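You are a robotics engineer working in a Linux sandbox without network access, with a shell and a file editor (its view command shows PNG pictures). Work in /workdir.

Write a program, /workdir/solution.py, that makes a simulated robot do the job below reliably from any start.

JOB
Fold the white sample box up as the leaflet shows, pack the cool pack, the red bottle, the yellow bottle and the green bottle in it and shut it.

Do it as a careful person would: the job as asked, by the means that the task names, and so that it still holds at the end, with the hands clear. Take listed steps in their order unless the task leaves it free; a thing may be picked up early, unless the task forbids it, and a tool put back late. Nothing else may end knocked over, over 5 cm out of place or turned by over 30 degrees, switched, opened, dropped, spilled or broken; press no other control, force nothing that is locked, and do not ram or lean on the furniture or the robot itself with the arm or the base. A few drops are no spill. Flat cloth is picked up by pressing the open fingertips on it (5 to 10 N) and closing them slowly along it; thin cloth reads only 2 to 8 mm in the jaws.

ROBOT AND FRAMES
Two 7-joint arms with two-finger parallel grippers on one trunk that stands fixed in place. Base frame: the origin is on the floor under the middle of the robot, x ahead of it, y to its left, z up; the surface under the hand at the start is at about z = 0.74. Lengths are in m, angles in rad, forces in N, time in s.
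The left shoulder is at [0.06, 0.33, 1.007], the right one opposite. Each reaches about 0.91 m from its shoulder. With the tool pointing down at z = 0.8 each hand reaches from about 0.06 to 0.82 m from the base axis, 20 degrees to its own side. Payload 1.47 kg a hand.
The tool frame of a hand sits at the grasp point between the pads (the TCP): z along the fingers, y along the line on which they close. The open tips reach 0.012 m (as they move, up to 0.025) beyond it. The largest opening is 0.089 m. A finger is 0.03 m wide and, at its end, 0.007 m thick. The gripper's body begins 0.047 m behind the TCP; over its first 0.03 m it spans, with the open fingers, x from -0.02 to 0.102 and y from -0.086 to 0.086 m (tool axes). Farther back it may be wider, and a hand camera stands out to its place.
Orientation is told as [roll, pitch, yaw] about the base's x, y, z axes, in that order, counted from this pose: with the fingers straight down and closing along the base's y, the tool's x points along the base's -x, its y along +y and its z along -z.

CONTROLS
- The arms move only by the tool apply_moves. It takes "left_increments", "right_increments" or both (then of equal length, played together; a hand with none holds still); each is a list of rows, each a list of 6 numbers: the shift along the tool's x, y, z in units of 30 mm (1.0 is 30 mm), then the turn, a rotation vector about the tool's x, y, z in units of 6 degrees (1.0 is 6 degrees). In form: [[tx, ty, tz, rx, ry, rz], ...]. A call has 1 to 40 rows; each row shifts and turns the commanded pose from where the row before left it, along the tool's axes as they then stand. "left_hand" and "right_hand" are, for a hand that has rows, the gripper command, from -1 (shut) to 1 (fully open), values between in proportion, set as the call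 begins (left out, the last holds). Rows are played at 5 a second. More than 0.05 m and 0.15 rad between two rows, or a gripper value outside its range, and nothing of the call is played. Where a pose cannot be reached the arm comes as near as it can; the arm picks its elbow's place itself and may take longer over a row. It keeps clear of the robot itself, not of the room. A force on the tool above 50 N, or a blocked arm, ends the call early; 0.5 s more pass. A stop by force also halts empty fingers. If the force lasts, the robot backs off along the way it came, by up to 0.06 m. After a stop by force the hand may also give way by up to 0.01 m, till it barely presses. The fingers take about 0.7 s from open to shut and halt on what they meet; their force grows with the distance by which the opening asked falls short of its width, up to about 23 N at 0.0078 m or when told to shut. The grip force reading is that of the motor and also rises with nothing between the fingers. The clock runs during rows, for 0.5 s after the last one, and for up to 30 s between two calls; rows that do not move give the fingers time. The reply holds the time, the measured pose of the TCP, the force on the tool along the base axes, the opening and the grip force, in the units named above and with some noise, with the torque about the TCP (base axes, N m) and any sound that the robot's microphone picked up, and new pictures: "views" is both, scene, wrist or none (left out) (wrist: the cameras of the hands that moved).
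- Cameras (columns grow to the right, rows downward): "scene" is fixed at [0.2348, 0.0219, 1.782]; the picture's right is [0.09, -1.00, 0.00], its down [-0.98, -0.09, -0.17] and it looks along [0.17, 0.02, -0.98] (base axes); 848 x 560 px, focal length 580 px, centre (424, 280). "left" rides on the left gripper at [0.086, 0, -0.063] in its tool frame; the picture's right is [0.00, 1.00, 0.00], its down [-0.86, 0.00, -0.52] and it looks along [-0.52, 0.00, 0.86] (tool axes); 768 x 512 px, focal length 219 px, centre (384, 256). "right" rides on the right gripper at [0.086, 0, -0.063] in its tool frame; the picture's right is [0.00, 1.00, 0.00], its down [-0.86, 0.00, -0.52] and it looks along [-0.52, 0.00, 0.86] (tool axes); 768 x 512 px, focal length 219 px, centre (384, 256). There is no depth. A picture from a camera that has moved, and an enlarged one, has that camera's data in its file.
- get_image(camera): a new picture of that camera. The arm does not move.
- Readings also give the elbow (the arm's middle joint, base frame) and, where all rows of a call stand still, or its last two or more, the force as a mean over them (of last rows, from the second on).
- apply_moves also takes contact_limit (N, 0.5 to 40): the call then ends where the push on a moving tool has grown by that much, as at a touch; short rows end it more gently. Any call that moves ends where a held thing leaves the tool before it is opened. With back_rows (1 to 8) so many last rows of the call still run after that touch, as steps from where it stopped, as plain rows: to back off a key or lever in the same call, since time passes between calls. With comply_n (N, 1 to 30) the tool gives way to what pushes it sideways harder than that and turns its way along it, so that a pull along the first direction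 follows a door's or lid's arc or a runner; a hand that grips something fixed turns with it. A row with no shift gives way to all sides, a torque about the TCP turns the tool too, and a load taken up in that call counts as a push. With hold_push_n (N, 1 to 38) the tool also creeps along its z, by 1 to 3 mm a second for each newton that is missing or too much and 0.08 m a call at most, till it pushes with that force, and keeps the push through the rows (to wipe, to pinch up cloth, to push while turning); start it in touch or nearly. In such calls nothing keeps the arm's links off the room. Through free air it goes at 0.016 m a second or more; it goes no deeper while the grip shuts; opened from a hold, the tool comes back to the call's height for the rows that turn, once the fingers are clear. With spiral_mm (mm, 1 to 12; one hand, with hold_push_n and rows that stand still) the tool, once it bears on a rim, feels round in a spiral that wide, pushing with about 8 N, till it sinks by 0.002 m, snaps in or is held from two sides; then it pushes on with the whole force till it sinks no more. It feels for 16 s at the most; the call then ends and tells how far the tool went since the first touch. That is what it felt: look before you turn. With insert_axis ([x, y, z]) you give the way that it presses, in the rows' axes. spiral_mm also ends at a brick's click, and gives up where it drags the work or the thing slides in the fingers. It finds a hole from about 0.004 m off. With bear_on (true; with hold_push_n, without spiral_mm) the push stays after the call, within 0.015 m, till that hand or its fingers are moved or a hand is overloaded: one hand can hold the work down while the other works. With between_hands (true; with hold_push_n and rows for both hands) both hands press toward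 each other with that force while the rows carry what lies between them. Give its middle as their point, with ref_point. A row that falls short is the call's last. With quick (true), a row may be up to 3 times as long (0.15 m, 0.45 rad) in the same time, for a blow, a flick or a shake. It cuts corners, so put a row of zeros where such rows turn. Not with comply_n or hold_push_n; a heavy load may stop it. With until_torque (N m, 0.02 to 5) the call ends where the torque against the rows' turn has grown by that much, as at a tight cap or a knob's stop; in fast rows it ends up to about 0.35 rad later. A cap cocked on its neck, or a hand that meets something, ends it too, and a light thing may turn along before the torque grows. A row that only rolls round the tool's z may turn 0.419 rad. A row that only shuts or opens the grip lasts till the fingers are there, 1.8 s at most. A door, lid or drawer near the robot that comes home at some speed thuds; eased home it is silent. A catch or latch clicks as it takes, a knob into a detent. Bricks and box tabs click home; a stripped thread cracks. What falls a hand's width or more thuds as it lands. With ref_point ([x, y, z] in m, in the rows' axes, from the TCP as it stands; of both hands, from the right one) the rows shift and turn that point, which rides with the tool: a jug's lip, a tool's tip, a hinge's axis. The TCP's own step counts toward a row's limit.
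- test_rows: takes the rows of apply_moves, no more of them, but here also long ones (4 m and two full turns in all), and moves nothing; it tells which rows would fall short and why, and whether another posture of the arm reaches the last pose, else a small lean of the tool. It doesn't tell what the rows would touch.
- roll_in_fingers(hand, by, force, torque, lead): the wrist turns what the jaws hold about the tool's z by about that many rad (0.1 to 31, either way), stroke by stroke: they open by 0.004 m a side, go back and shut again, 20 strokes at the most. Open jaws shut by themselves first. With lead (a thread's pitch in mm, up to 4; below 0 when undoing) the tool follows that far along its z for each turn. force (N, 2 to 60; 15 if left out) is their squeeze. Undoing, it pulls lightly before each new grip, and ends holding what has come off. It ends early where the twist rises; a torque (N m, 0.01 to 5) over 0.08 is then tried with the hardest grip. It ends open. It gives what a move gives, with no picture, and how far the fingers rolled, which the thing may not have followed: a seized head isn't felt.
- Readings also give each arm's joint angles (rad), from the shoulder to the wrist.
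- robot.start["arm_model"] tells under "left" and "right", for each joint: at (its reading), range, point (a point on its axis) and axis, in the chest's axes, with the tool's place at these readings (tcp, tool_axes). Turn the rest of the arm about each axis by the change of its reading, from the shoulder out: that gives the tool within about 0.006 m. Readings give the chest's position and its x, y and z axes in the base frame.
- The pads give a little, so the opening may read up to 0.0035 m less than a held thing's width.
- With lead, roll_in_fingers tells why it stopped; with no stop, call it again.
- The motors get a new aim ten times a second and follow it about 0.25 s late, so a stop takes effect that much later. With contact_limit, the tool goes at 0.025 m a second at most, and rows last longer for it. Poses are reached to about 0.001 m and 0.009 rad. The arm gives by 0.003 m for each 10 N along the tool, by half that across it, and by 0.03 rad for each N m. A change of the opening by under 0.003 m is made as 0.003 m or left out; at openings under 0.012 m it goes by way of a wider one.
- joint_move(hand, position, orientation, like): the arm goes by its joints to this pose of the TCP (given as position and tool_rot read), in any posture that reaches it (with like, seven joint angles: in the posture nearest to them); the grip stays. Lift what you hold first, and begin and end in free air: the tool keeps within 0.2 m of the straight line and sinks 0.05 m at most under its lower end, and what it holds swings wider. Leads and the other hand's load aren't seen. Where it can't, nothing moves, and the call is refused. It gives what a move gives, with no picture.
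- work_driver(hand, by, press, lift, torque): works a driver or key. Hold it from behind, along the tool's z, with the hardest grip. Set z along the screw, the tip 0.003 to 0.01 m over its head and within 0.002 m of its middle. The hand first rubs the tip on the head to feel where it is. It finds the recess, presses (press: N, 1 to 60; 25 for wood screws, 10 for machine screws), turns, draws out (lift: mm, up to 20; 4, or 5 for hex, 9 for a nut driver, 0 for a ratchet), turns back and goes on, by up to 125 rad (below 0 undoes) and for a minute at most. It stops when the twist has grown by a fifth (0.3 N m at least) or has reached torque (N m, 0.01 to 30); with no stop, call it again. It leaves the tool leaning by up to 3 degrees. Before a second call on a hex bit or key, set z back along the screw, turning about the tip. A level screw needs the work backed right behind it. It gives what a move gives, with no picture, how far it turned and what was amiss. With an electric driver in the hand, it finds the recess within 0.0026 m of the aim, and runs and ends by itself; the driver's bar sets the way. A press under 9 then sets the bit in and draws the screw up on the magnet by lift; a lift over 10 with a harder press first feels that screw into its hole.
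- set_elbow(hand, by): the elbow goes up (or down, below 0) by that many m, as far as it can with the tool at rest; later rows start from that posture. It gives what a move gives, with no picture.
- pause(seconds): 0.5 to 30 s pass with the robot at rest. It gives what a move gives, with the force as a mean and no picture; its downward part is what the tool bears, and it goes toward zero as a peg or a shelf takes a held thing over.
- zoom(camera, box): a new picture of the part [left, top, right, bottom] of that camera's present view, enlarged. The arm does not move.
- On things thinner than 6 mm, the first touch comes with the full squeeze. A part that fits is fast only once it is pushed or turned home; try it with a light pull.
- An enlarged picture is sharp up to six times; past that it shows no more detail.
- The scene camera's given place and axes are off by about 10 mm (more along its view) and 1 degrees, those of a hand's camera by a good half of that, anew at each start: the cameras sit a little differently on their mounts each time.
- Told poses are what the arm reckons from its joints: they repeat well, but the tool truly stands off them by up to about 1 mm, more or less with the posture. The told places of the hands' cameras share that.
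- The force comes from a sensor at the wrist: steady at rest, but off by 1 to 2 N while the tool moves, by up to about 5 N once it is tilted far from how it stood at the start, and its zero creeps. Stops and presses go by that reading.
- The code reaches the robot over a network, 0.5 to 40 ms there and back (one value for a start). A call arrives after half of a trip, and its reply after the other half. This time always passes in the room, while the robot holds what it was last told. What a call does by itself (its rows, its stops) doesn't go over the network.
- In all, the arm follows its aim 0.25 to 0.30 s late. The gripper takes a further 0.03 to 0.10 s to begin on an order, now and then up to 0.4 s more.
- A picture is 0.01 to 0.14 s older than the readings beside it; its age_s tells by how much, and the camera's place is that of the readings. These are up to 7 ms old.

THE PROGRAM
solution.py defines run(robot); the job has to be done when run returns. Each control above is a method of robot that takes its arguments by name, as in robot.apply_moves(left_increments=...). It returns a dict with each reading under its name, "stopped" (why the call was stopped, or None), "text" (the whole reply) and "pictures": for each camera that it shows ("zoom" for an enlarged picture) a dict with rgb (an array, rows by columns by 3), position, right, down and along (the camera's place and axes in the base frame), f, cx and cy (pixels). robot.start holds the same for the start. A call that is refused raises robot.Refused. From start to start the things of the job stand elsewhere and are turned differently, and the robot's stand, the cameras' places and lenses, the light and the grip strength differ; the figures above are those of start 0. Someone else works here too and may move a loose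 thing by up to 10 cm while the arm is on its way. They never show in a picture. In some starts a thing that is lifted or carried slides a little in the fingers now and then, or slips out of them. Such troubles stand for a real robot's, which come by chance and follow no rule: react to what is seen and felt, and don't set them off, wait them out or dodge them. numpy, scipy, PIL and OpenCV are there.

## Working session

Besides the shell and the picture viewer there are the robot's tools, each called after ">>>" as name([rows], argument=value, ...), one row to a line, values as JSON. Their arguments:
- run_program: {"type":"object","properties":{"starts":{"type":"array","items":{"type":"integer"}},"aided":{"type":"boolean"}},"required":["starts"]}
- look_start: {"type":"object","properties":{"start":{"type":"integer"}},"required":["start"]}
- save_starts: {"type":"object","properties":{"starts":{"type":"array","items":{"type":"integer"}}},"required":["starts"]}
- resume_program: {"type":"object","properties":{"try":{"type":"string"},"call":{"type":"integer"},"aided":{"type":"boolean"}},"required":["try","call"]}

Start 0 reads:
time: 0.0
left_position: [0.3933, 0.2437, 1.0838]
left_tool_rot: [0.0, 0.002, 0.0]
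left_force: [0.0, 0.0, -0.1]
left_moment: [0.0, 0.0, 0.0]
left_finger_gap: 0.0888
left_grasp_force: 0.0
left_joint angles: [1.506, -0.812, -0.806, 2.098, -0.553, 1.66, -2.313]
left_elbow: [0.086, 0.5189, 1.2351]
right_position: [0.4311, -0.1689, 1.0049]
right_tool_rot: [0.0, 0.0, 0.0]
right_force: [0.0, -0.1, 0.0]
right_moment: [0.01, 0.0, 0.0]
right_finger_gap: 0.0888
right_grasp_force: 0.0
right_joint angles: [1.442, -0.414, -0.895, 2.171, -0.337, 1.253, -2.443]
right_elbow: [0.09, -0.4221, 1.289]
chest position: [-0.0001, -0.0001, 1.007]
chest axes: [[1.0, 0.0004, 0.0], [-0.0004, 1.0, 0.0], [0.0, 0.0, 1.0]]
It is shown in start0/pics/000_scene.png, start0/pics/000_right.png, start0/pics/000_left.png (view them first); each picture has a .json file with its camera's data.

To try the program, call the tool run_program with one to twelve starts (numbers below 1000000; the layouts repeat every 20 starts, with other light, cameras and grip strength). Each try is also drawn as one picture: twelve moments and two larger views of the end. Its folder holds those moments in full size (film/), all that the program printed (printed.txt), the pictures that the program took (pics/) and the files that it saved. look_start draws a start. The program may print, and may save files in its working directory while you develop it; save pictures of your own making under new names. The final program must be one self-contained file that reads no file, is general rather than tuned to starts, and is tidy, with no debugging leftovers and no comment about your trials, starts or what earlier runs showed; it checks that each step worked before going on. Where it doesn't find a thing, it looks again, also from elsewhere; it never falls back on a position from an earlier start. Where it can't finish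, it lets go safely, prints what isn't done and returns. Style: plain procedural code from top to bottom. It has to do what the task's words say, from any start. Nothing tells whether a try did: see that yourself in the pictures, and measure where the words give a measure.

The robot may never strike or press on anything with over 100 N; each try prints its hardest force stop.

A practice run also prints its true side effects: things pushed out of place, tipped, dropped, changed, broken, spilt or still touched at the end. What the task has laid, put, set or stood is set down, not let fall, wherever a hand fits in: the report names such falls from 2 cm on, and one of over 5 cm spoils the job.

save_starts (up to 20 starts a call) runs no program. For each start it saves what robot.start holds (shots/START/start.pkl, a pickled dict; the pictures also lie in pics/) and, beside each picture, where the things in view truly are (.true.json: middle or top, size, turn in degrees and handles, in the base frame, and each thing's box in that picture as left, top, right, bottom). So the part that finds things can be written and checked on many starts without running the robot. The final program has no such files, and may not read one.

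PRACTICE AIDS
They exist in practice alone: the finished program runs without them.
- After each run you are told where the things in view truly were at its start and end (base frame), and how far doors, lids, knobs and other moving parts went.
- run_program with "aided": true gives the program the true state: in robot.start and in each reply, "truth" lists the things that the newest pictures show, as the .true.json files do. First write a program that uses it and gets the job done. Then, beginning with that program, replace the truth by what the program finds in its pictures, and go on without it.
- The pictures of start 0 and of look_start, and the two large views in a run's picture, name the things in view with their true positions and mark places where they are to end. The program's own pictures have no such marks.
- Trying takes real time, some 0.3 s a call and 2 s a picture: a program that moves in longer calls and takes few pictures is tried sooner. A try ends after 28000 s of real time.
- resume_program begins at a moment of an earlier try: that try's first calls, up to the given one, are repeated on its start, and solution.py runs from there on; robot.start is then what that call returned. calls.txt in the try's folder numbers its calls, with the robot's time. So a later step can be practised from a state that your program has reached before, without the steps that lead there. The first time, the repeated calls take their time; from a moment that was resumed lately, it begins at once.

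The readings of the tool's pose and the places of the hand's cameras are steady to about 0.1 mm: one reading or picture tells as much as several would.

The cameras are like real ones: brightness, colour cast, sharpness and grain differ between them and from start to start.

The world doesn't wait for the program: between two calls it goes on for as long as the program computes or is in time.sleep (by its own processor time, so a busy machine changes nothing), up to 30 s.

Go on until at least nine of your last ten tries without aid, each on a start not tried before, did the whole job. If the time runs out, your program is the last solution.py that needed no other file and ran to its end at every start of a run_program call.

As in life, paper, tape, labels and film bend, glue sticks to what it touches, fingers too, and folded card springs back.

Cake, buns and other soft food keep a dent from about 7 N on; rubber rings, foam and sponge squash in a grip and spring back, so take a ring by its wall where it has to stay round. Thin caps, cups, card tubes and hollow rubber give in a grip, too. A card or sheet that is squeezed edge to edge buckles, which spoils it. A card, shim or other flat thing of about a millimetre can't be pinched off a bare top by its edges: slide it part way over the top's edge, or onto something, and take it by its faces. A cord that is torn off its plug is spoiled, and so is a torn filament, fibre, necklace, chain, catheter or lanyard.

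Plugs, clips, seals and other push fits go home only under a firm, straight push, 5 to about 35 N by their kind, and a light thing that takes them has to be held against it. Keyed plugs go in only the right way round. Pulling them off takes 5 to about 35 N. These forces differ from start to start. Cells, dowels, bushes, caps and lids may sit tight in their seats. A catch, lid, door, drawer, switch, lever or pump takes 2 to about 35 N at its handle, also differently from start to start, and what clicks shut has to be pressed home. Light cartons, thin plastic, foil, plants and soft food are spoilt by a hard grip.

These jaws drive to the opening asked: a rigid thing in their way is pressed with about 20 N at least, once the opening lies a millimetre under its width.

```bash
cd /workdir; ls -laR . | head -50; cat start0/pics/*.json; nproc; free -g; python3 -c "import numpy, scipy, cv2, PIL; print(numpy.__version__, scipy.__version__, cv2.__version__, PIL.__version__)"
```

```text
.:
total 16
drwxr-xr-x  4 agent agent 4096 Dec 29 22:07 .
drwxr-xr-x 22 root  root  4096 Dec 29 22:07 ..
drwxr-xr-x  2 agent agent 4096 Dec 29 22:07 pics
drwxr-xr-x  3 agent agent 4096 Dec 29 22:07 start0

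./pics:
total 8
drwxr-xr-x 2 agent agent 4096 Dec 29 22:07 .
drwxr-xr-x 4 agent agent 4096 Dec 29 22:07 ..

./start0:
total 12
drwxr-xr-x 3 agent agent 4096 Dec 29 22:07 .
drwxr-xr-x 4 agent agent 4096 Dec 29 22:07 ..
drwxr-xr-x 2 agent agent 4096 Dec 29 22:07 pics

./start0/pics:
total 1636
drwxr-xr-x 2 agent agent   4096 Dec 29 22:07 .
drwxr-xr-x 3 agent agent   4096 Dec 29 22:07 ..
-rw-r--r-- 1 agent agent    191 Jan  1  1970 000_left.json
-rw-r--r-- 1 agent agent 568765 Jan  1  1970 000_left.png
-rw-r--r-- 1 agent agent    193 Jan  1  1970 000_right.json
-rw-r--r-- 1 agent agent 475137 Jan  1  1970 000_right.png
-rw-r--r-- 1 agent agent    196 Jan  1  1970 000_scene.json
-rw-r--r-- 1 agent agent 602838 Jan  1  1970 000_scene.png
{"position": [0.3067, 0.2433, 1.1457], "right": [0.0012, 1.0, 0.0007], "down": [0.8566, -0.0014, 0.516], "along": [0.516, -0.0, -0.8566], "f": 219.0, "cx": 384.0, "cy": 256.0, "age_s": 0.092}{"position": [0.3455, -0.1697, 1.0686], "right": [0.0008, 1.0, 0.0005], "down": [0.8556, -0.0009, 0.5177], "along": [0.5177, 0.0, -0.8556], "f": 219.0, "cx": 384.0, "cy": 256.0, "age_s": 0.075}{"position": [0.2348, 0.0219, 1.782], "right": [0.0897, -0.996, 0.0], "down": [-0.9808, -0.0883, -0.1739], "along": [0.1732, 0.0156, -0.9848], "f": 580.5, "cx": 424.0, "cy": 280.0, "age_s": 0.099}2
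               total        used        free      shared  buff/cache   available
Mem:               3           0           3           0           0           3
Swap:              0           0           0
2.3.5 1.16.1 4.12.0 12.3.0
```

View /workdir/start0/pics/000_scene.png

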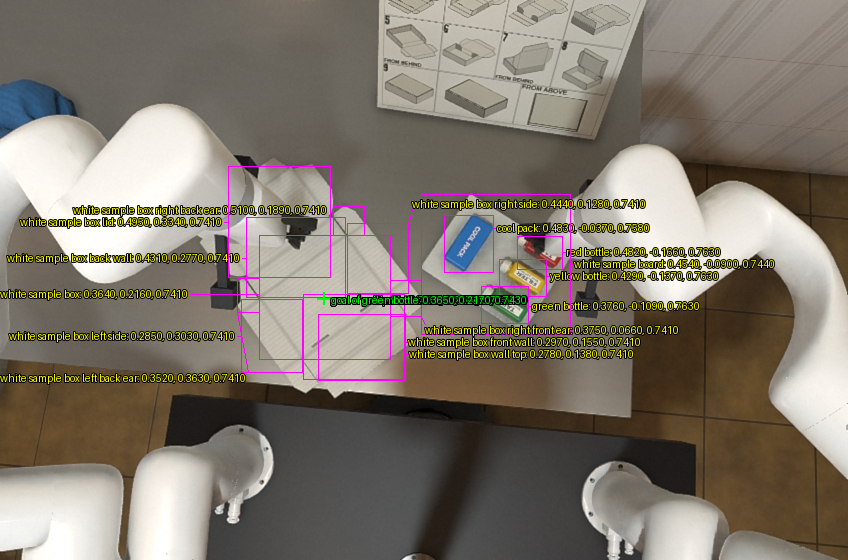

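View /workdir/start0/pics/000_right.png

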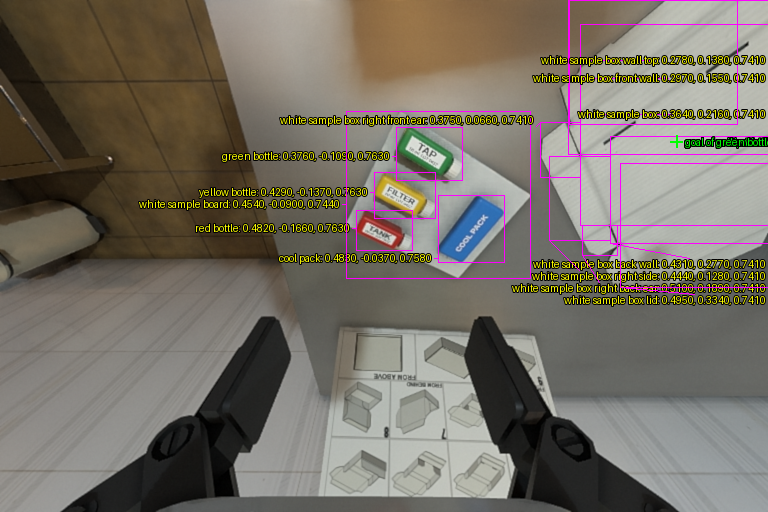

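View /workdir/start0/pics/000_left.png

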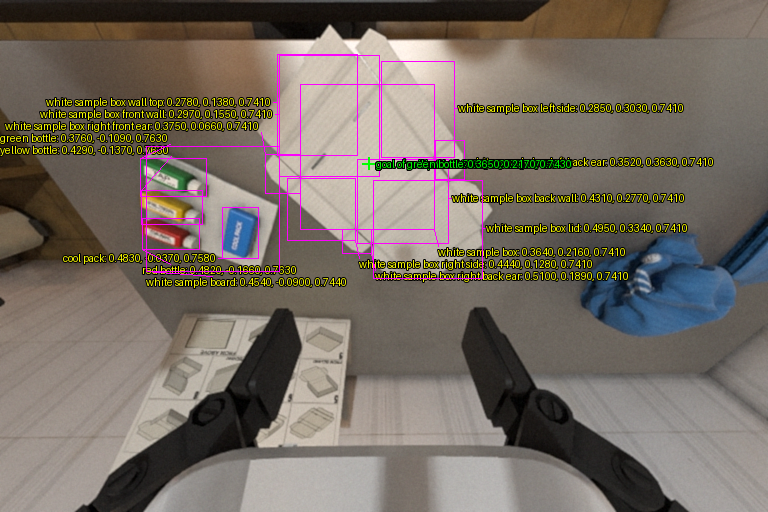

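>>> save_starts(starts=[0,1,2,3,4,5,6,7,8,9,10,11,12,13,14,15,16,17,18,19])

```text
shots/0: start.pkl, pics/000_scene.true.json, pics/000_right.true.json, pics/000_left.true.json
shots/1: start.pkl, pics/000_scene.true.json, pics/000_right.true.json, pics/000_left.true.json
shots/2: start.pkl, pics/000_scene.true.json, pics/000_right.true.json, pics/000_left.true.json
shots/3: start.pkl, pics/000_scene.true.json, pics/000_right.true.json, pics/000_left.true.json
shots/4: start.pkl, pics/000_scene.true.json, pics/000_right.true.json, pics/000_left.true.json
shots/5: start.pkl, pics/000_scene.true.json, pics/000_right.true.json, pics/000_left.true.json
shots/6: start.pkl, pics/000_scene.true.json, pics/000_right.true.json, pics/000_left.true.json
shots/7: start.pkl, pics/000_scene.true.json, pics/000_right.true.json, pics/000_left.true.json
shots/8: start.pkl, pics/000_scene.true.json, pics/000_right.true.json, pics/000_left.true.json
shots/9: start.pkl, pics/000_scene.true.json, pics/000_right.true.json, pics/000_left.true.json
shots/10: start.pkl, pics/000_scene.true.json, pics/000_right.true.json, pics/000_left.true.json
shots/11: start.pkl, pics/000_scene.true.json, pics/000_right.true.json, pics/000_left.true.json
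shots/12: start.pkl, pics/000_scene.true.json, pics/000_right.true.json, pics/000_left.true.json
shots/13: start.pkl, pics/000_scene.true.json, pics/000_right.true.json, pics/000_left.true.json
shots/14: start.pkl, pics/000_scene.true.json, pics/000_right.true.json, pics/000_left.true.json
shots/15: start.pkl, pics/000_scene.true.json, pics/000_right.true.json, pics/000_left.true.json
shots/16: start.pkl, pics/000_scene.true.json, pics/000_right.true.json, pics/000_left.true.json
shots/17: start.pkl, pics/000_scene.true.json, pics/000_right.true.json, pics/000_left.true.json
shots/18: start.pkl, pics/000_scene.true.json, pics/000_right.true.json, pics/000_left.true.json
shots/19: start.pkl, pics/000_scene.true.json, pics/000_right.true.json, pics/000_left.true.json
```

```bash
cd /workdir; ls shots/0 shots/0/pics; cat shots/0/pics/000_scene.true.json; echo; python3 -c "
import pickle
s=pickle.load(open('shots/0/start.pkl','rb'))
for k,v in s.items():
    if k=='pictures':
        for c,p in v.items(): print(c,{a:(b if a!='rgb' else b.shape) for a,b in p.items()})
    else: print(k,':',v)
"
```

```text
shots/0:
pics
start.pkl

shots/0/pics:
000_left.json
000_left.png
000_left.true.json
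000_right.json
000_right.png
000_right.true.json
000_scene.json
000_scene.png
000_scene.true.json
{"time_s": 0.0, "things": [{"name": "white sample box", "centre": [0.364, 0.216, 0.741], "size": [0.193, 0.138, 0.003], "yaw": -48.0, "tilt": 0, "foot_top_z": [0.74, 0.743], "box": [259, 235, 390, 359]}, {"name": "cool pack", "centre": [0.483, -0.037, 0.758], "size": [0.048, 0.1, 0.02], "yaw": 62.0, "tilt": 0, "foot_top_z": [0.748, 0.768], "box": [444, 215, 493, 272]}, {"name": "white sample box inside", "top": [0.365, 0.217, 0.743], "size": [0.166, 0.101], "yaw": -48.0}, {"name": "red bottle", "centre": [0.482, -0.166, 0.763], "size": [0.083, 0.03, 0.03], "yaw": 62.0, "tilt": 0, "foot_top_z": [0.748, 0.778], "box": [517, 236, 562, 269]}, {"name": "yellow bottle", "centre": [0.429, -0.137, 0.763], "size": [0.083, 0.03, 0.03], "yaw": 62.0, "tilt": 0, "foot_top_z": [0.748, 0.778], "box": [499, 259, 546, 296]}, {"name": "green bottle", "centre": [0.376, -0.109, 0.763], "size": [0.083, 0.03, 0.03], "yaw": 62.0, "tilt": 0, "foot_top_z": [0.748, 0.778], "box": [481, 286, 528, 323]}, {"name": "white sample board", "centre": [0.454, -0.09, 0.744], "size": [0.22, 0.17, 0.008], "yaw": 62.0, "tilt": 0, "foot_top_z": [0.74, 0.748], "box": [421, 194, 570, 334]}, {"name": "white sample box back wall", "centre": [0.431, 0.277, 0.741], "moves": "turns", "axis": [0.67, -0.74, 0.0], "pivot": [0.415, 0.262, 0.741], "now": -0.0, "shut_open": [90.0, 0.0], "box": [246, 217, 345, 297]}, {"name": "white sample box right front ear", "centre": [0.375, 0.066, 0.741], "handles": [[0.356, 0.055, 0.741]], "moves": "turns", "axis": [-0.67, 0.74, 0.0], "pivot": [0.395, 0.083, 0.741], "now": -0.0, "shut_open": [90.0, 0.0], "box": [390, 280, 421, 316]}, {"name": "white sample box left side", "centre": [0.285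, 0.303, 0.741], "moves": "turns", "axis": [0.74, 0.67, 0.0], "pivot": [0.299, 0.287, 0.741], "now": 0.0, "shut_open": [90.0, 0.0], "box": [241, 299, 302, 372]}, {"name": "white sample box right side", "centre": [0.444, 0.128, 0.741], "moves": "turns", "axis": [-0.74, -0.67, 0.0], "pivot": [0.429, 0.144, 0.741], "now": 0.0, "shut_open": [90.0, 0.0], "box": [347, 223, 408, 293]}, {"name": "white sample box left back ear", "centre": [0.352, 0.363, 0.741], "handles": [[0.371, 0.369, 0.741]], "moves": "turns", "axis": [0.67, -0.74, 0.0], "pivot": [0.333, 0.348, 0.741], "now": 0.0, "shut_open": [90.0, 0.0], "box": [237, 278, 259, 312]}, {"name": "white sample box right back ear", "centre": [0.51, 0.189, 0.741], "handles": [[0.521, 0.204, 0.741]], "moves": "turns", "axis": [0.67, -0.74, 0.0], "pivot": [0.493, 0.172, 0.741], "now": 0.0, "shut_open": [90.0, 0.0], "box": [333, 206, 364, 235]}, {"name": "white sample box front wall", "centre": [0.297, 0.155, 0.741], "moves": "turns", "axis": [-0.67, 0.74, 0.0], "pivot": [0.313, 0.169, 0.741], "now": -0.0, "shut_open": [90.0, 0.0], "box": [303, 294, 404, 379]}, {"name": "white sample box lid", "centre": [0.495, 0.334, 0.741], "moves": "turns", "axis": [0.67, -0.74, 0.0], "pivot": [0.447, 0.291, 0.741], "now": 0.0, "shut_open": [90.0, 0.0], "box": [228, 166, 330, 277]}, {"name": "white sample box wall top", "centre": [0.278, 0.138, 0.741], "moves": "turns", "axis": [-0.67, 0.74, 0.0], "pivot": [0.281, 0.14, 0.741], "now": -0.0, "shut_open": [90.0, 0.0], "box": [318, 314, 405, 380]}]}
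stopped : None
text : time: 0.0
left_position: [0.3933, 0.2437, 1.0838]
left_tool_rot: [0.0, 0.002, 0.0]
left_force: [0.0, 0.0, -0.1]
left_moment: [0.0, 0.0, 0.0]
left_finger_gap: 0.0888
left_grasp_force: 0.0
left_joint angles: [1.506, -0.812, -0.806, 2.098, -0.553, 1.66, -2.313]
left_elbow: [0.086, 0.5189, 1.2351]
right_position: [0.4311, -0.1689, 1.0049]
right_tool_rot: [0.0, 0.0, 0.0]
right_force: [0.0, -0.1, 0.0]
right_moment: [0.01, 0.0, 0.0]
right_finger_gap: 0.0888
right_grasp_force: 0.0
right_joint angles: [1.442, -0.414, -0.895, 2.171, -0.337, 1.253, -2.443]
right_elbow: [0.09, -0.4221, 1.289]
chest position: [-0.0001, -0.0001, 1.007]
chest axes: [[1.0, 0.0004, 0.0], [-0.0004, 1.0, 0.0], [0.0, 0.0, 1.0]]
time : 0.0
left_position : [0.3933, 0.2437, 1.0838]
left_tool_rot : [0.0, 0.002, 0.0]
left_force : [0.0, 0.0, -0.1]
left_moment : [0.0, 0.0, 0.0]
left_finger_gap : 0.0888
left_grasp_force : 0.0
left_joint angles : [1.506, -0.812, -0.806, 2.098, -0.553, 1.66, -2.313]
left_elbow : [0.086, 0.5189, 1.2351]
right_position : [0.4311, -0.1689, 1.0049]
right_tool_rot : [0.0, 0.0, 0.0]
right_force : [0.0, -0.1, 0.0]
right_moment : [0.01, 0.0, 0.0]
right_finger_gap : 0.0888
right_grasp_force : 0.0
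right_joint angles : [1.442, -0.414, -0.895, 2.171, -0.337, 1.253, -2.443]
right_elbow : [0.09, -0.4221, 1.289]
chest position : [-0.0001, -0.0001, 1.007]
chest axes : [[1.0, 0.0004, 0.0], [-0.0004, 1.0, 0.0], [0.0, 0.0, 1.0]]
scene {'position': array([0.2348, 0.0219, 1.782 ]), 'right': array([ 0.0897, -0.996 ,  0.    ]), 'down': array([-0.9808, -0.0883, -0.1739]), 'along': array([ 0.1732,  0.0156, -0.9848]), 'f': 580.5, 'cx': 424.0, 'cy': 280.0, 'age_s': 0.099, 'rgb': (560, 848, 3)}
right {'position': array([ 0.3455, -0.1697,  1.0686]), 'right': array([8.e-04, 1.e+00, 5.e-04]), 'down': array([ 0.8556, -0.0009,  0.5177]), 'along': array([ 0.5177,  0.    , -0.8556]), 'f': 219.0, 'cx': 384.0, 'cy': 256.0, 'age_s': 0.075, 'rgb': (512, 768, 3)}
left {'position': array([0.3067, 0.2433, 1.1457]), 'right': array([1.2e-03, 1.0e+00, 7.0e-04]), 'down': array([ 0.8566, -0.0014,  0.516 ]), 'along': array([ 0.516 , -0.    , -0.8566]), 'f': 219.0, 'cx': 384.0, 'cy': 256.0, 'age_s': 0.092, 'rgb': (512, 768, 3)}
arm_model : {'left': {'at': [1.50709, -0.81105, -0.80704, 2.09806, -0.55309, 1.65911, -2.31221], 'range': [[-3.05433, 3.05433], [-2.02458, 2.05949], [-3.05433, 3.05433], [-0.05236, 3.15905], [-3.05433, 3.05433], [-1.65806, 3.10669], [-3.05433, 3.05433]], 'point': [[0.06, 0.33, 0.0], [0.06, 0.33, 0.0], [0.0465, 0.542, 0.2018], [0.0859, 0.5194, 0.2281], [0.3424, 0.2994, 0.3236], [0.3424, 0.2994, 0.3236], [0.3936, 0.2434, 0.2265]], 'axis': [[0.0, 0.0, -1.0], [0.998, 0.0637, 0.0], [0.0462, -0.7235, -0.6888], [0.6586, 0.5405, -0.5236], [-0.6723, 0.7352, -0.0868], [0.738, 0.6749, -0.0002], [0.0011, -0.0008, 1.0]], 'slides': [False, False, False, False, False, False, False], 'tcp': [0.3934, 0.2435, 0.0767], 'tool_axes': [[-1.0, 0.0007, 0.0011], [0.0007, 1.0, 0.0008], [-0.0011, 0.0008,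 -1.0]]}, 'right': {'at': [1.44251, -0.41329, -0.8957, 2.17206, -0.3365, 1.25367, -2.44294], 'range': [[-3.05433, 3.05433], [-2.02458, 2.05949], [-3.05433, 3.05433], [-0.05236, 3.15905], [-3.05433, 3.05433], [-1.65806, 3.10669], [-3.05433, 3.05433]], 'point': [[0.06, -0.33, 0.0], [0.06, -0.33, 0.0], [0.0449, -0.4467, 0.2683], [0.0894, -0.4221, 0.2815], [0.3726, -0.2178, 0.2445], [0.3726, -0.2178, 0.2445], [0.4309, -0.169, 0.1476]], 'axis': [[0.0, 0.0, 1.0], [-0.9918, 0.128, 0.0], [-0.0514, -0.3983, 0.9158], [-0.5283, 0.7891, 0.3135], [0.728, 0.611, -0.3111], [-0.643, 0.7659, -0.0004], [0.0008, 0.0002, -1.0]], 'slides': [False, False, False, False, False, False, False], 'tcp': [0.431, -0.1689, -0.0022], 'tool_axes': [[-1.0, 0.0002, -0.0008], [0.0002, 1.0, 0.0002], [0.0008, 0.0002, -1.0]]}}
```

```bash
cd /workdir; python3 -c "
from PIL import Image
for g in range(2):
    W=Image.new('RGB',(848*2//1,560*5//1))
    for i in range(10):
        im=Image.open(f'shots/{g*10+i}/pics/000_scene.png')
        W.paste(im,((i%2)*848,(i//2)*560))
    W.resize((1272,2100)).save(f'/tmp/m{g}.png')
"
```

```text
(no output)
```

View /tmp/m0.png

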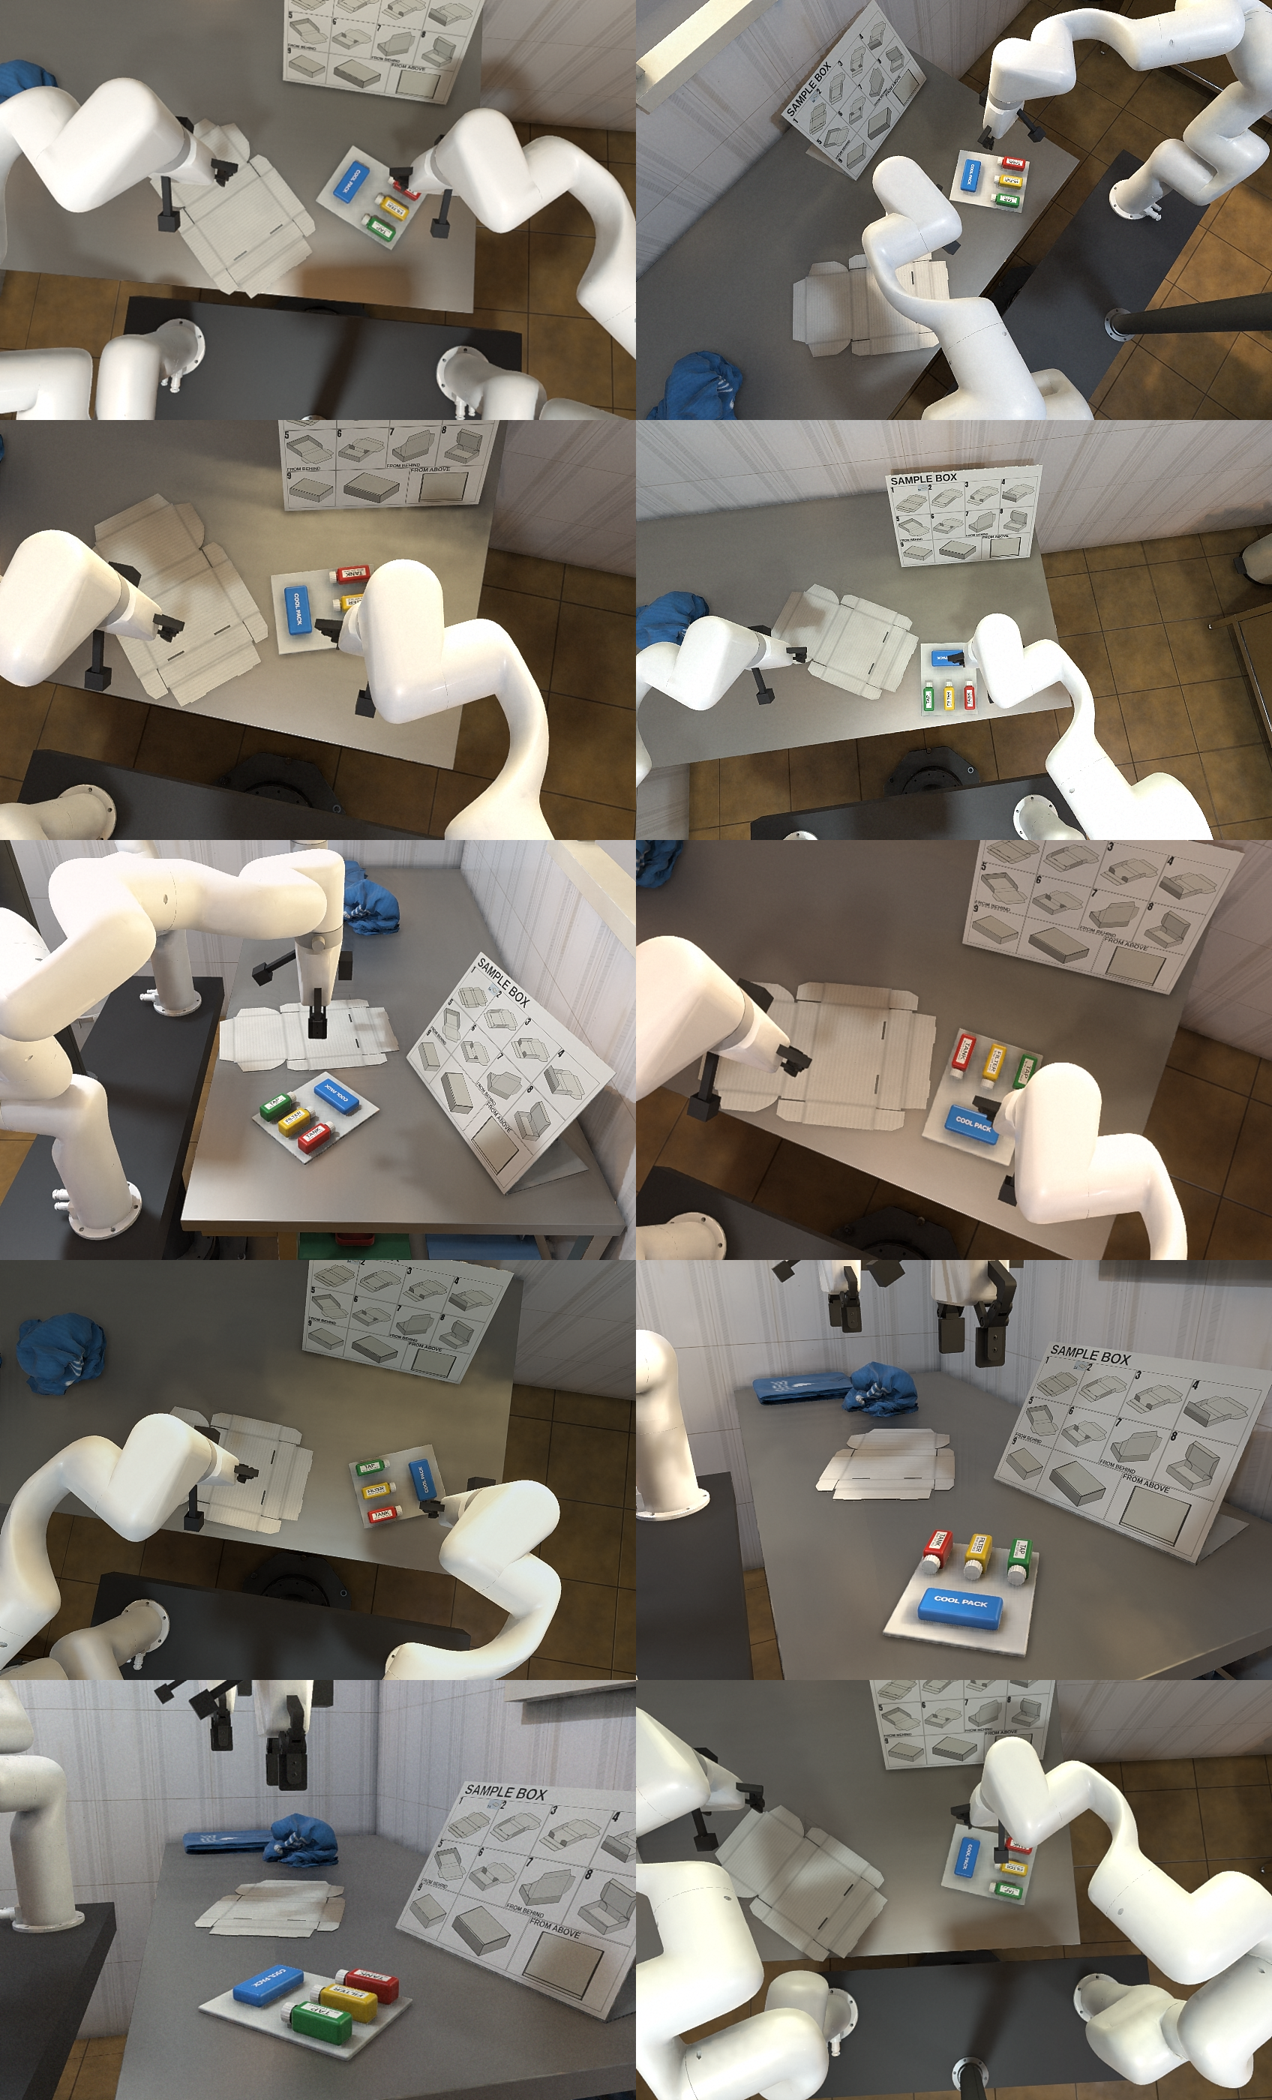

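View /tmp/m1.png

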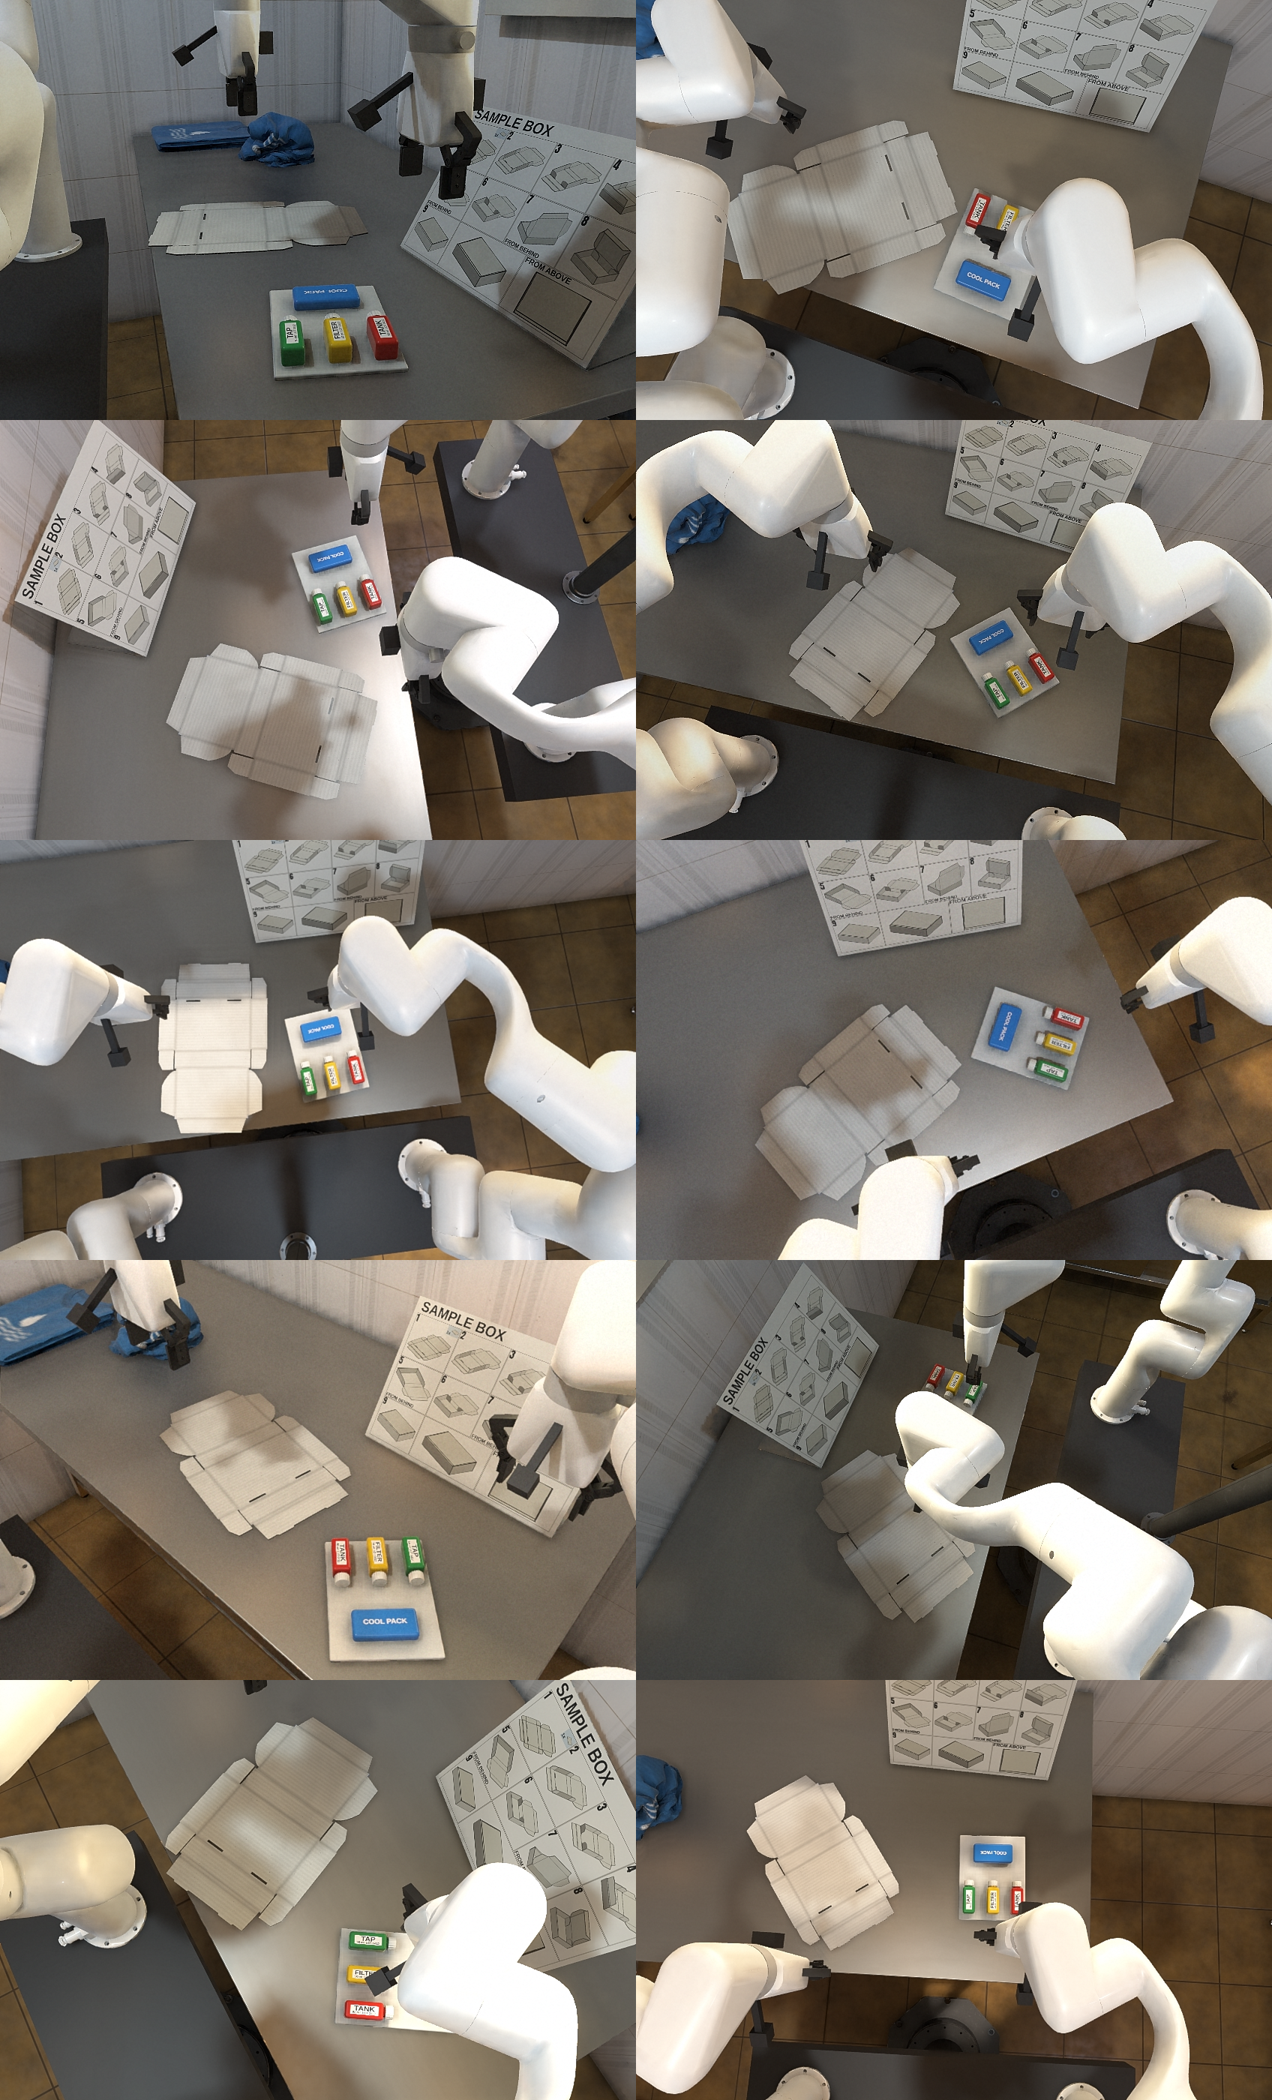

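```bash
cd /workdir; python3 -c "
import json,pickle
for i in range(20):
    T={}
    for c in ['scene','left','right']:
        for t in json.load(open(f'shots/{i}/pics/000_{c}.true.json'))['things']: T[t['name']]=t
    s=pickle.load(open(f'shots/{i}/start.pkl','rb'))
    b=T['white sample box']
    bd=T.get('white sample board')
    print(i,b['centre'],b['size'],b['yaw'],T.get('white sample box inside',{}).get('size'),'| board',bd['centre'],bd['size'],bd['yaw'],'|',T['cool pack']['size'],T['red bottle']['size'], len(T))
    print('    ',[n for n in T if not n.startswith('white sample')], s['pictures']['scene']['position'], s['pictures']['left']['f'], 'lid',T['white sample box lid']['centre'])
"
```

```text
0 [0.364, 0.216, 0.741] [0.193, 0.138, 0.003] -48.0 [0.166, 0.101] | board [0.454, -0.09, 0.744] [0.22, 0.17, 0.008] 62.0 | [0.048, 0.1, 0.02] [0.083, 0.03, 0.03] 16
     ['cool pack', 'red bottle', 'yellow bottle', 'green bottle'] [0.2348 0.0219 1.782 ] 219.0 lid [0.495, 0.334, 0.741]
1 [0.434, 0.331, 0.741] [0.193, 0.138, 0.003] -46.0 [0.166, 0.101] | board [0.428, -0.122, 0.744] [0.22, 0.17, 0.008] 27.0 | [0.048, 0.1, 0.02] [0.083, 0.03, 0.03] 16Traceback (most recent call last):
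  File "<string>", line 11, in <module>
    print('    ',[n for n in T if not n.startswith('white sample')], s['pictures']['scene']['position'], s['pictures']['left']['f'], 'lid',T['white sample box lid']['centre'])
                                                                                                                                           ~^^^^^^^^^^^^^^^^^^^^^^^^
KeyError: 'white sample box lid'
```

```bash
cd /workdir; python3 -c "
import json,pickle,numpy as np
for i in range(20):
    T={}
    for c in ['scene','left','right']:
        for t in json.load(open(f'shots/{i}/pics/000_{c}.true.json'))['things']: T[t['name']]=t
    s=pickle.load(open(f'shots/{i}/start.pkl','rb'))
    b=T['white sample box']
    bd=T.get('white sample board')
    k=[n for n in T if 'wall' in n or 'side' in n]
    a=T.get('white sample box back wall') or {}
    print(i,b['centre'],b['size'],b['yaw'],a.get('axis'),'| board',bd['centre'],bd['yaw'],'|',T['cool pack']['size'],T['red bottle']['size'], len(T), s['pictures']['scene']['position'], s['pictures']['left']['f'],s['pictures']['right']['f'], s['chest position'])
    if i==0: names=set(T)
    names|=set(T)
print(names)
"
```

```text
0 [0.364, 0.216, 0.741] [0.193, 0.138, 0.003] -48.0 [0.67, -0.74, 0.0] | board [0.454, -0.09, 0.744] 62.0 | [0.048, 0.1, 0.02] [0.083, 0.03, 0.03] 16 [0.2348 0.0219 1.782 ] 219.0 219.0 [-0.0001, -0.0001, 1.007]
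1 [0.434, 0.331, 0.741] [0.193, 0.138, 0.003] -46.0 [0.7, -0.71, 0.0] | board [0.428, -0.122, 0.744] 27.0 | [0.048, 0.1, 0.02] [0.083, 0.03, 0.03] 16 [0.2144 0.305  1.8626] 219.0 219.0 [-0.0001, -0.0001, 1.0071]
2 [0.484, 0.243, 0.741] [0.193, 0.138, 0.003] -48.0 [0.67, -0.74, 0.0] | board [0.563, -0.04, 0.744] 109.0 | [0.048, 0.1, 0.02] [0.083, 0.03, 0.03] 16 [ 0.3098 -0.0743  1.7999] 219.0 219.0 [0.0001, 0.0001, 1.0071]
3 [0.623, 0.116, 0.741] [0.193, 0.138, 0.003] -30.0 [0.86, -0.5, 0.0] | board [0.483, -0.142, 0.744] -6.0 | [0.048, 0.1, 0.02] [0.083, 0.03, 0.03] 16 [ 0.3818 -0.1299  1.8664] 219.0 219.0 [-0.0001, -0.0001, 1.007]
4 [0.468, 0.206, 0.741] [0.193, 0.138, 0.003] 98.0 [-0.13, 0.99, 0.0] | board [0.438, -0.086, 0.744] 44.0 | [0.048, 0.1, 0.02] [0.083, 0.03, 0.03] 16 [ 0.4531 -0.9647  1.628 ] 219.0 219.0 [0.0001, 0.0, 1.007]
5 [0.487, 0.222, 0.741] [0.193, 0.138, 0.003] 17.0 [0.96, 0.29, 0.0] | board [0.51, -0.048, 0.744] -177.0 | [0.048, 0.1, 0.02] [0.083, 0.03, 0.03] 16 [ 0.3166 -0.0479  1.8088] 219.0 219.0 [0.0001, -0.0002, 1.0071]
6 [0.473, 0.152, 0.741] [0.193, 0.138, 0.003] -4.0 [1.0, -0.07, 0.0] | board [0.497, -0.24, 0.744] -68.0 | [0.048, 0.1, 0.02] [0.083, 0.03, 0.03] 16 [ 0.3662 -0.074   1.8117] 219.0 219.0 [0.0001, 0.0001, 1.0069]
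7 [0.482, 0.34, 0.741] [0.193, 0.138, 0.003] -24.0 [0.91, -0.41, 0.0] | board [0.446, -0.135, 0.744] -127.0 | [0.048, 0.1, 0.02] [0.083, 0.03, 0.03] 16 [ 0.2021 -0.6364  1.1466] 219.0 219.0 [0.0001, -0.0001, 1.0072]
8 [0.495, 0.306, 0.741] [0.193, 0.138, 0.003] -20.0 [0.94, -0.34, 0.0] | board [0.466, -0.144, 0.744] 134.0 | [0.048, 0.1, 0.02] [0.083, 0.03, 0.03] 16 [ 0.3277 -0.7935  1.0704] 219.0 219.0 [0.0, -0.0002, 1.007]
9 [0.365, 0.367, 0.741] [0.193, 0.138, 0.003] -39.0 [0.78, -0.63, 0.0] | board [0.415, -0.081, 0.744] 73.0 | [0.048, 0.1, 0.02] [0.083, 0.03, 0.03] 16 [0.2079 0.0332 1.834 ] 219.0 219.0 [0.0001, -0.0002, 1.0068]
10 [0.419, 0.331, 0.741] [0.193, 0.138, 0.003] -102.0 [-0.21, -0.98, 0.0] | board [0.473, -0.106, 0.744] 77.0 | [0.048, 0.1, 0.02] [0.083, 0.03, 0.03] 16 [ 0.2249 -0.738   1.1647] 219.0 219.0 [-0.0001, -0.0002, 1.007]
11 [0.457, 0.276, 0.741] [0.193, 0.138, 0.003] 39.0 [0.77, 0.64, 0.0] | board [0.435, 0.0, 0.744] 177.0 | [0.048, 0.1, 0.02] [0.083, 0.03, 0.03] 16 [0.2669 0.0448 1.7919] 219.0 219.0 [0.0001, -0.0, 1.007]
12 [0.602, 0.259, 0.741] [0.193, 0.138, 0.003] -110.0 [-0.35, -0.94, 0.0] | board [0.479, -0.065, 0.744] -77.0 | [0.048, 0.1, 0.02] [0.083, 0.03, 0.03] 16 [0.5609 0.4225 1.7606] 219.0 219.0 [0.0, 0.0002, 1.0072]
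13 [0.38, 0.171, 0.741] [0.193, 0.138, 0.003] -113.0 [-0.38, -0.92, 0.0] | board [0.416, -0.163, 0.744] 43.0 | [0.048, 0.1, 0.02] [0.083, 0.03, 0.03] 16 [ 0.0941 -0.0886  1.7434] 219.0 219.0 [-0.0, 0.0001, 1.007]
14 [0.476, 0.152, 0.741] [0.193, 0.138, 0.003] 84.0 [0.11, 0.99, 0.0] | board [0.365, -0.128, 0.744] 6.0 | [0.048, 0.1, 0.02] [0.083, 0.03, 0.03] 16 [ 0.233  -0.0955  1.7963] 219.0 219.0 [-0.0001, -0.0001, 1.007]
15 [0.571, 0.177, 0.741] [0.193, 0.138, 0.003] 20.0 [0.94, 0.35, 0.0] | board [0.541, -0.167, 0.744] 49.0 | [0.048, 0.1, 0.02] [0.083, 0.03, 0.03] 16 [0.4011 0.077  1.8008] 219.0 219.0 [0.0001, 0.0001, 1.007]
16 [0.554, 0.208, 0.741] [0.193, 0.138, 0.003] -11.0 [0.98, -0.2, 0.0] | board [0.473, -0.148, 0.744] -136.0 | [0.048, 0.1, 0.02] [0.083, 0.03, 0.03] 16 [ 0.0539 -0.4115  1.4976] 219.0 219.0 [0.0001, -0.0001, 1.007]
17 [0.502, 0.218, 0.741] [0.193, 0.138, 0.003] -125.0 [-0.57, -0.82, 0.0] | board [0.52, -0.196, 0.744] 82.0 | [0.048, 0.1, 0.02] [0.083, 0.03, 0.03] 16 [0.3306 0.3454 1.733 ] 219.0 219.0 [-0.0001, 0.0001, 1.007]
18 [0.363, 0.334, 0.741] [0.193, 0.138, 0.003] -66.0 [0.4, -0.92, 0.0] | board [0.457, -0.029, 0.744] -34.0 | [0.048, 0.1, 0.02] [0.083, 0.03, 0.03] 16 [ 0.2679 -0.033   1.6919] 219.0 219.0 [0.0, -0.0001, 1.0068]
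19 [0.584, 0.316, 0.741] [0.193, 0.138, 0.003] -55.0 None | board [0.609, -0.093, 0.744] 2.0 | [0.048, 0.1, 0.02] [0.083, 0.03, 0.03] 15 [0.419  0.0157 1.7938] 219.0 219.0 [-0.0, -0.0, 1.0072]
{'white sample box back wall', 'box leaflet', 'white sample box right lid wing', 'white sample box left side', 'white sample box left lid wing', 'red bottle', 'white sample box right back ear', 'white sample box left back ear', 'white sample box front wall', 'white sample box inner wall', 'white sample box inside', 'white sample box lid', 'white sample board', 'white sample box left front ear', 'white sample box right side', 'white sample box right front ear', 'yellow bottle', 'white sample box wall top', 'green bottle', 'white sample box lid flap', 'cool pack', 'white sample box'}
```

Create /workdir/solution.py:
```python
import numpy as np
from PIL import Image

def run(robot):
    for t in robot.start["truth"]:
        print(t)
    boxes = [[480,90,848,440],[540,100,700,230],[660,120,820,250],[520,180,680,310],[640,210,800,340],[490,250,650,380],[620,290,800,420],[200,200,470,340]]
    for i, b in enumerate(boxes):
        r = robot.zoom(camera="scene", box=b)
        p = r["pictures"]["zoom"]
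        print(p["rgb"].shape, p["f"], p["cx"], p["cy"])
        Image.fromarray(p["rgb"]).save(f"z{i}.png")
```

```text
New file created successfully at /workdir/solution.py
```

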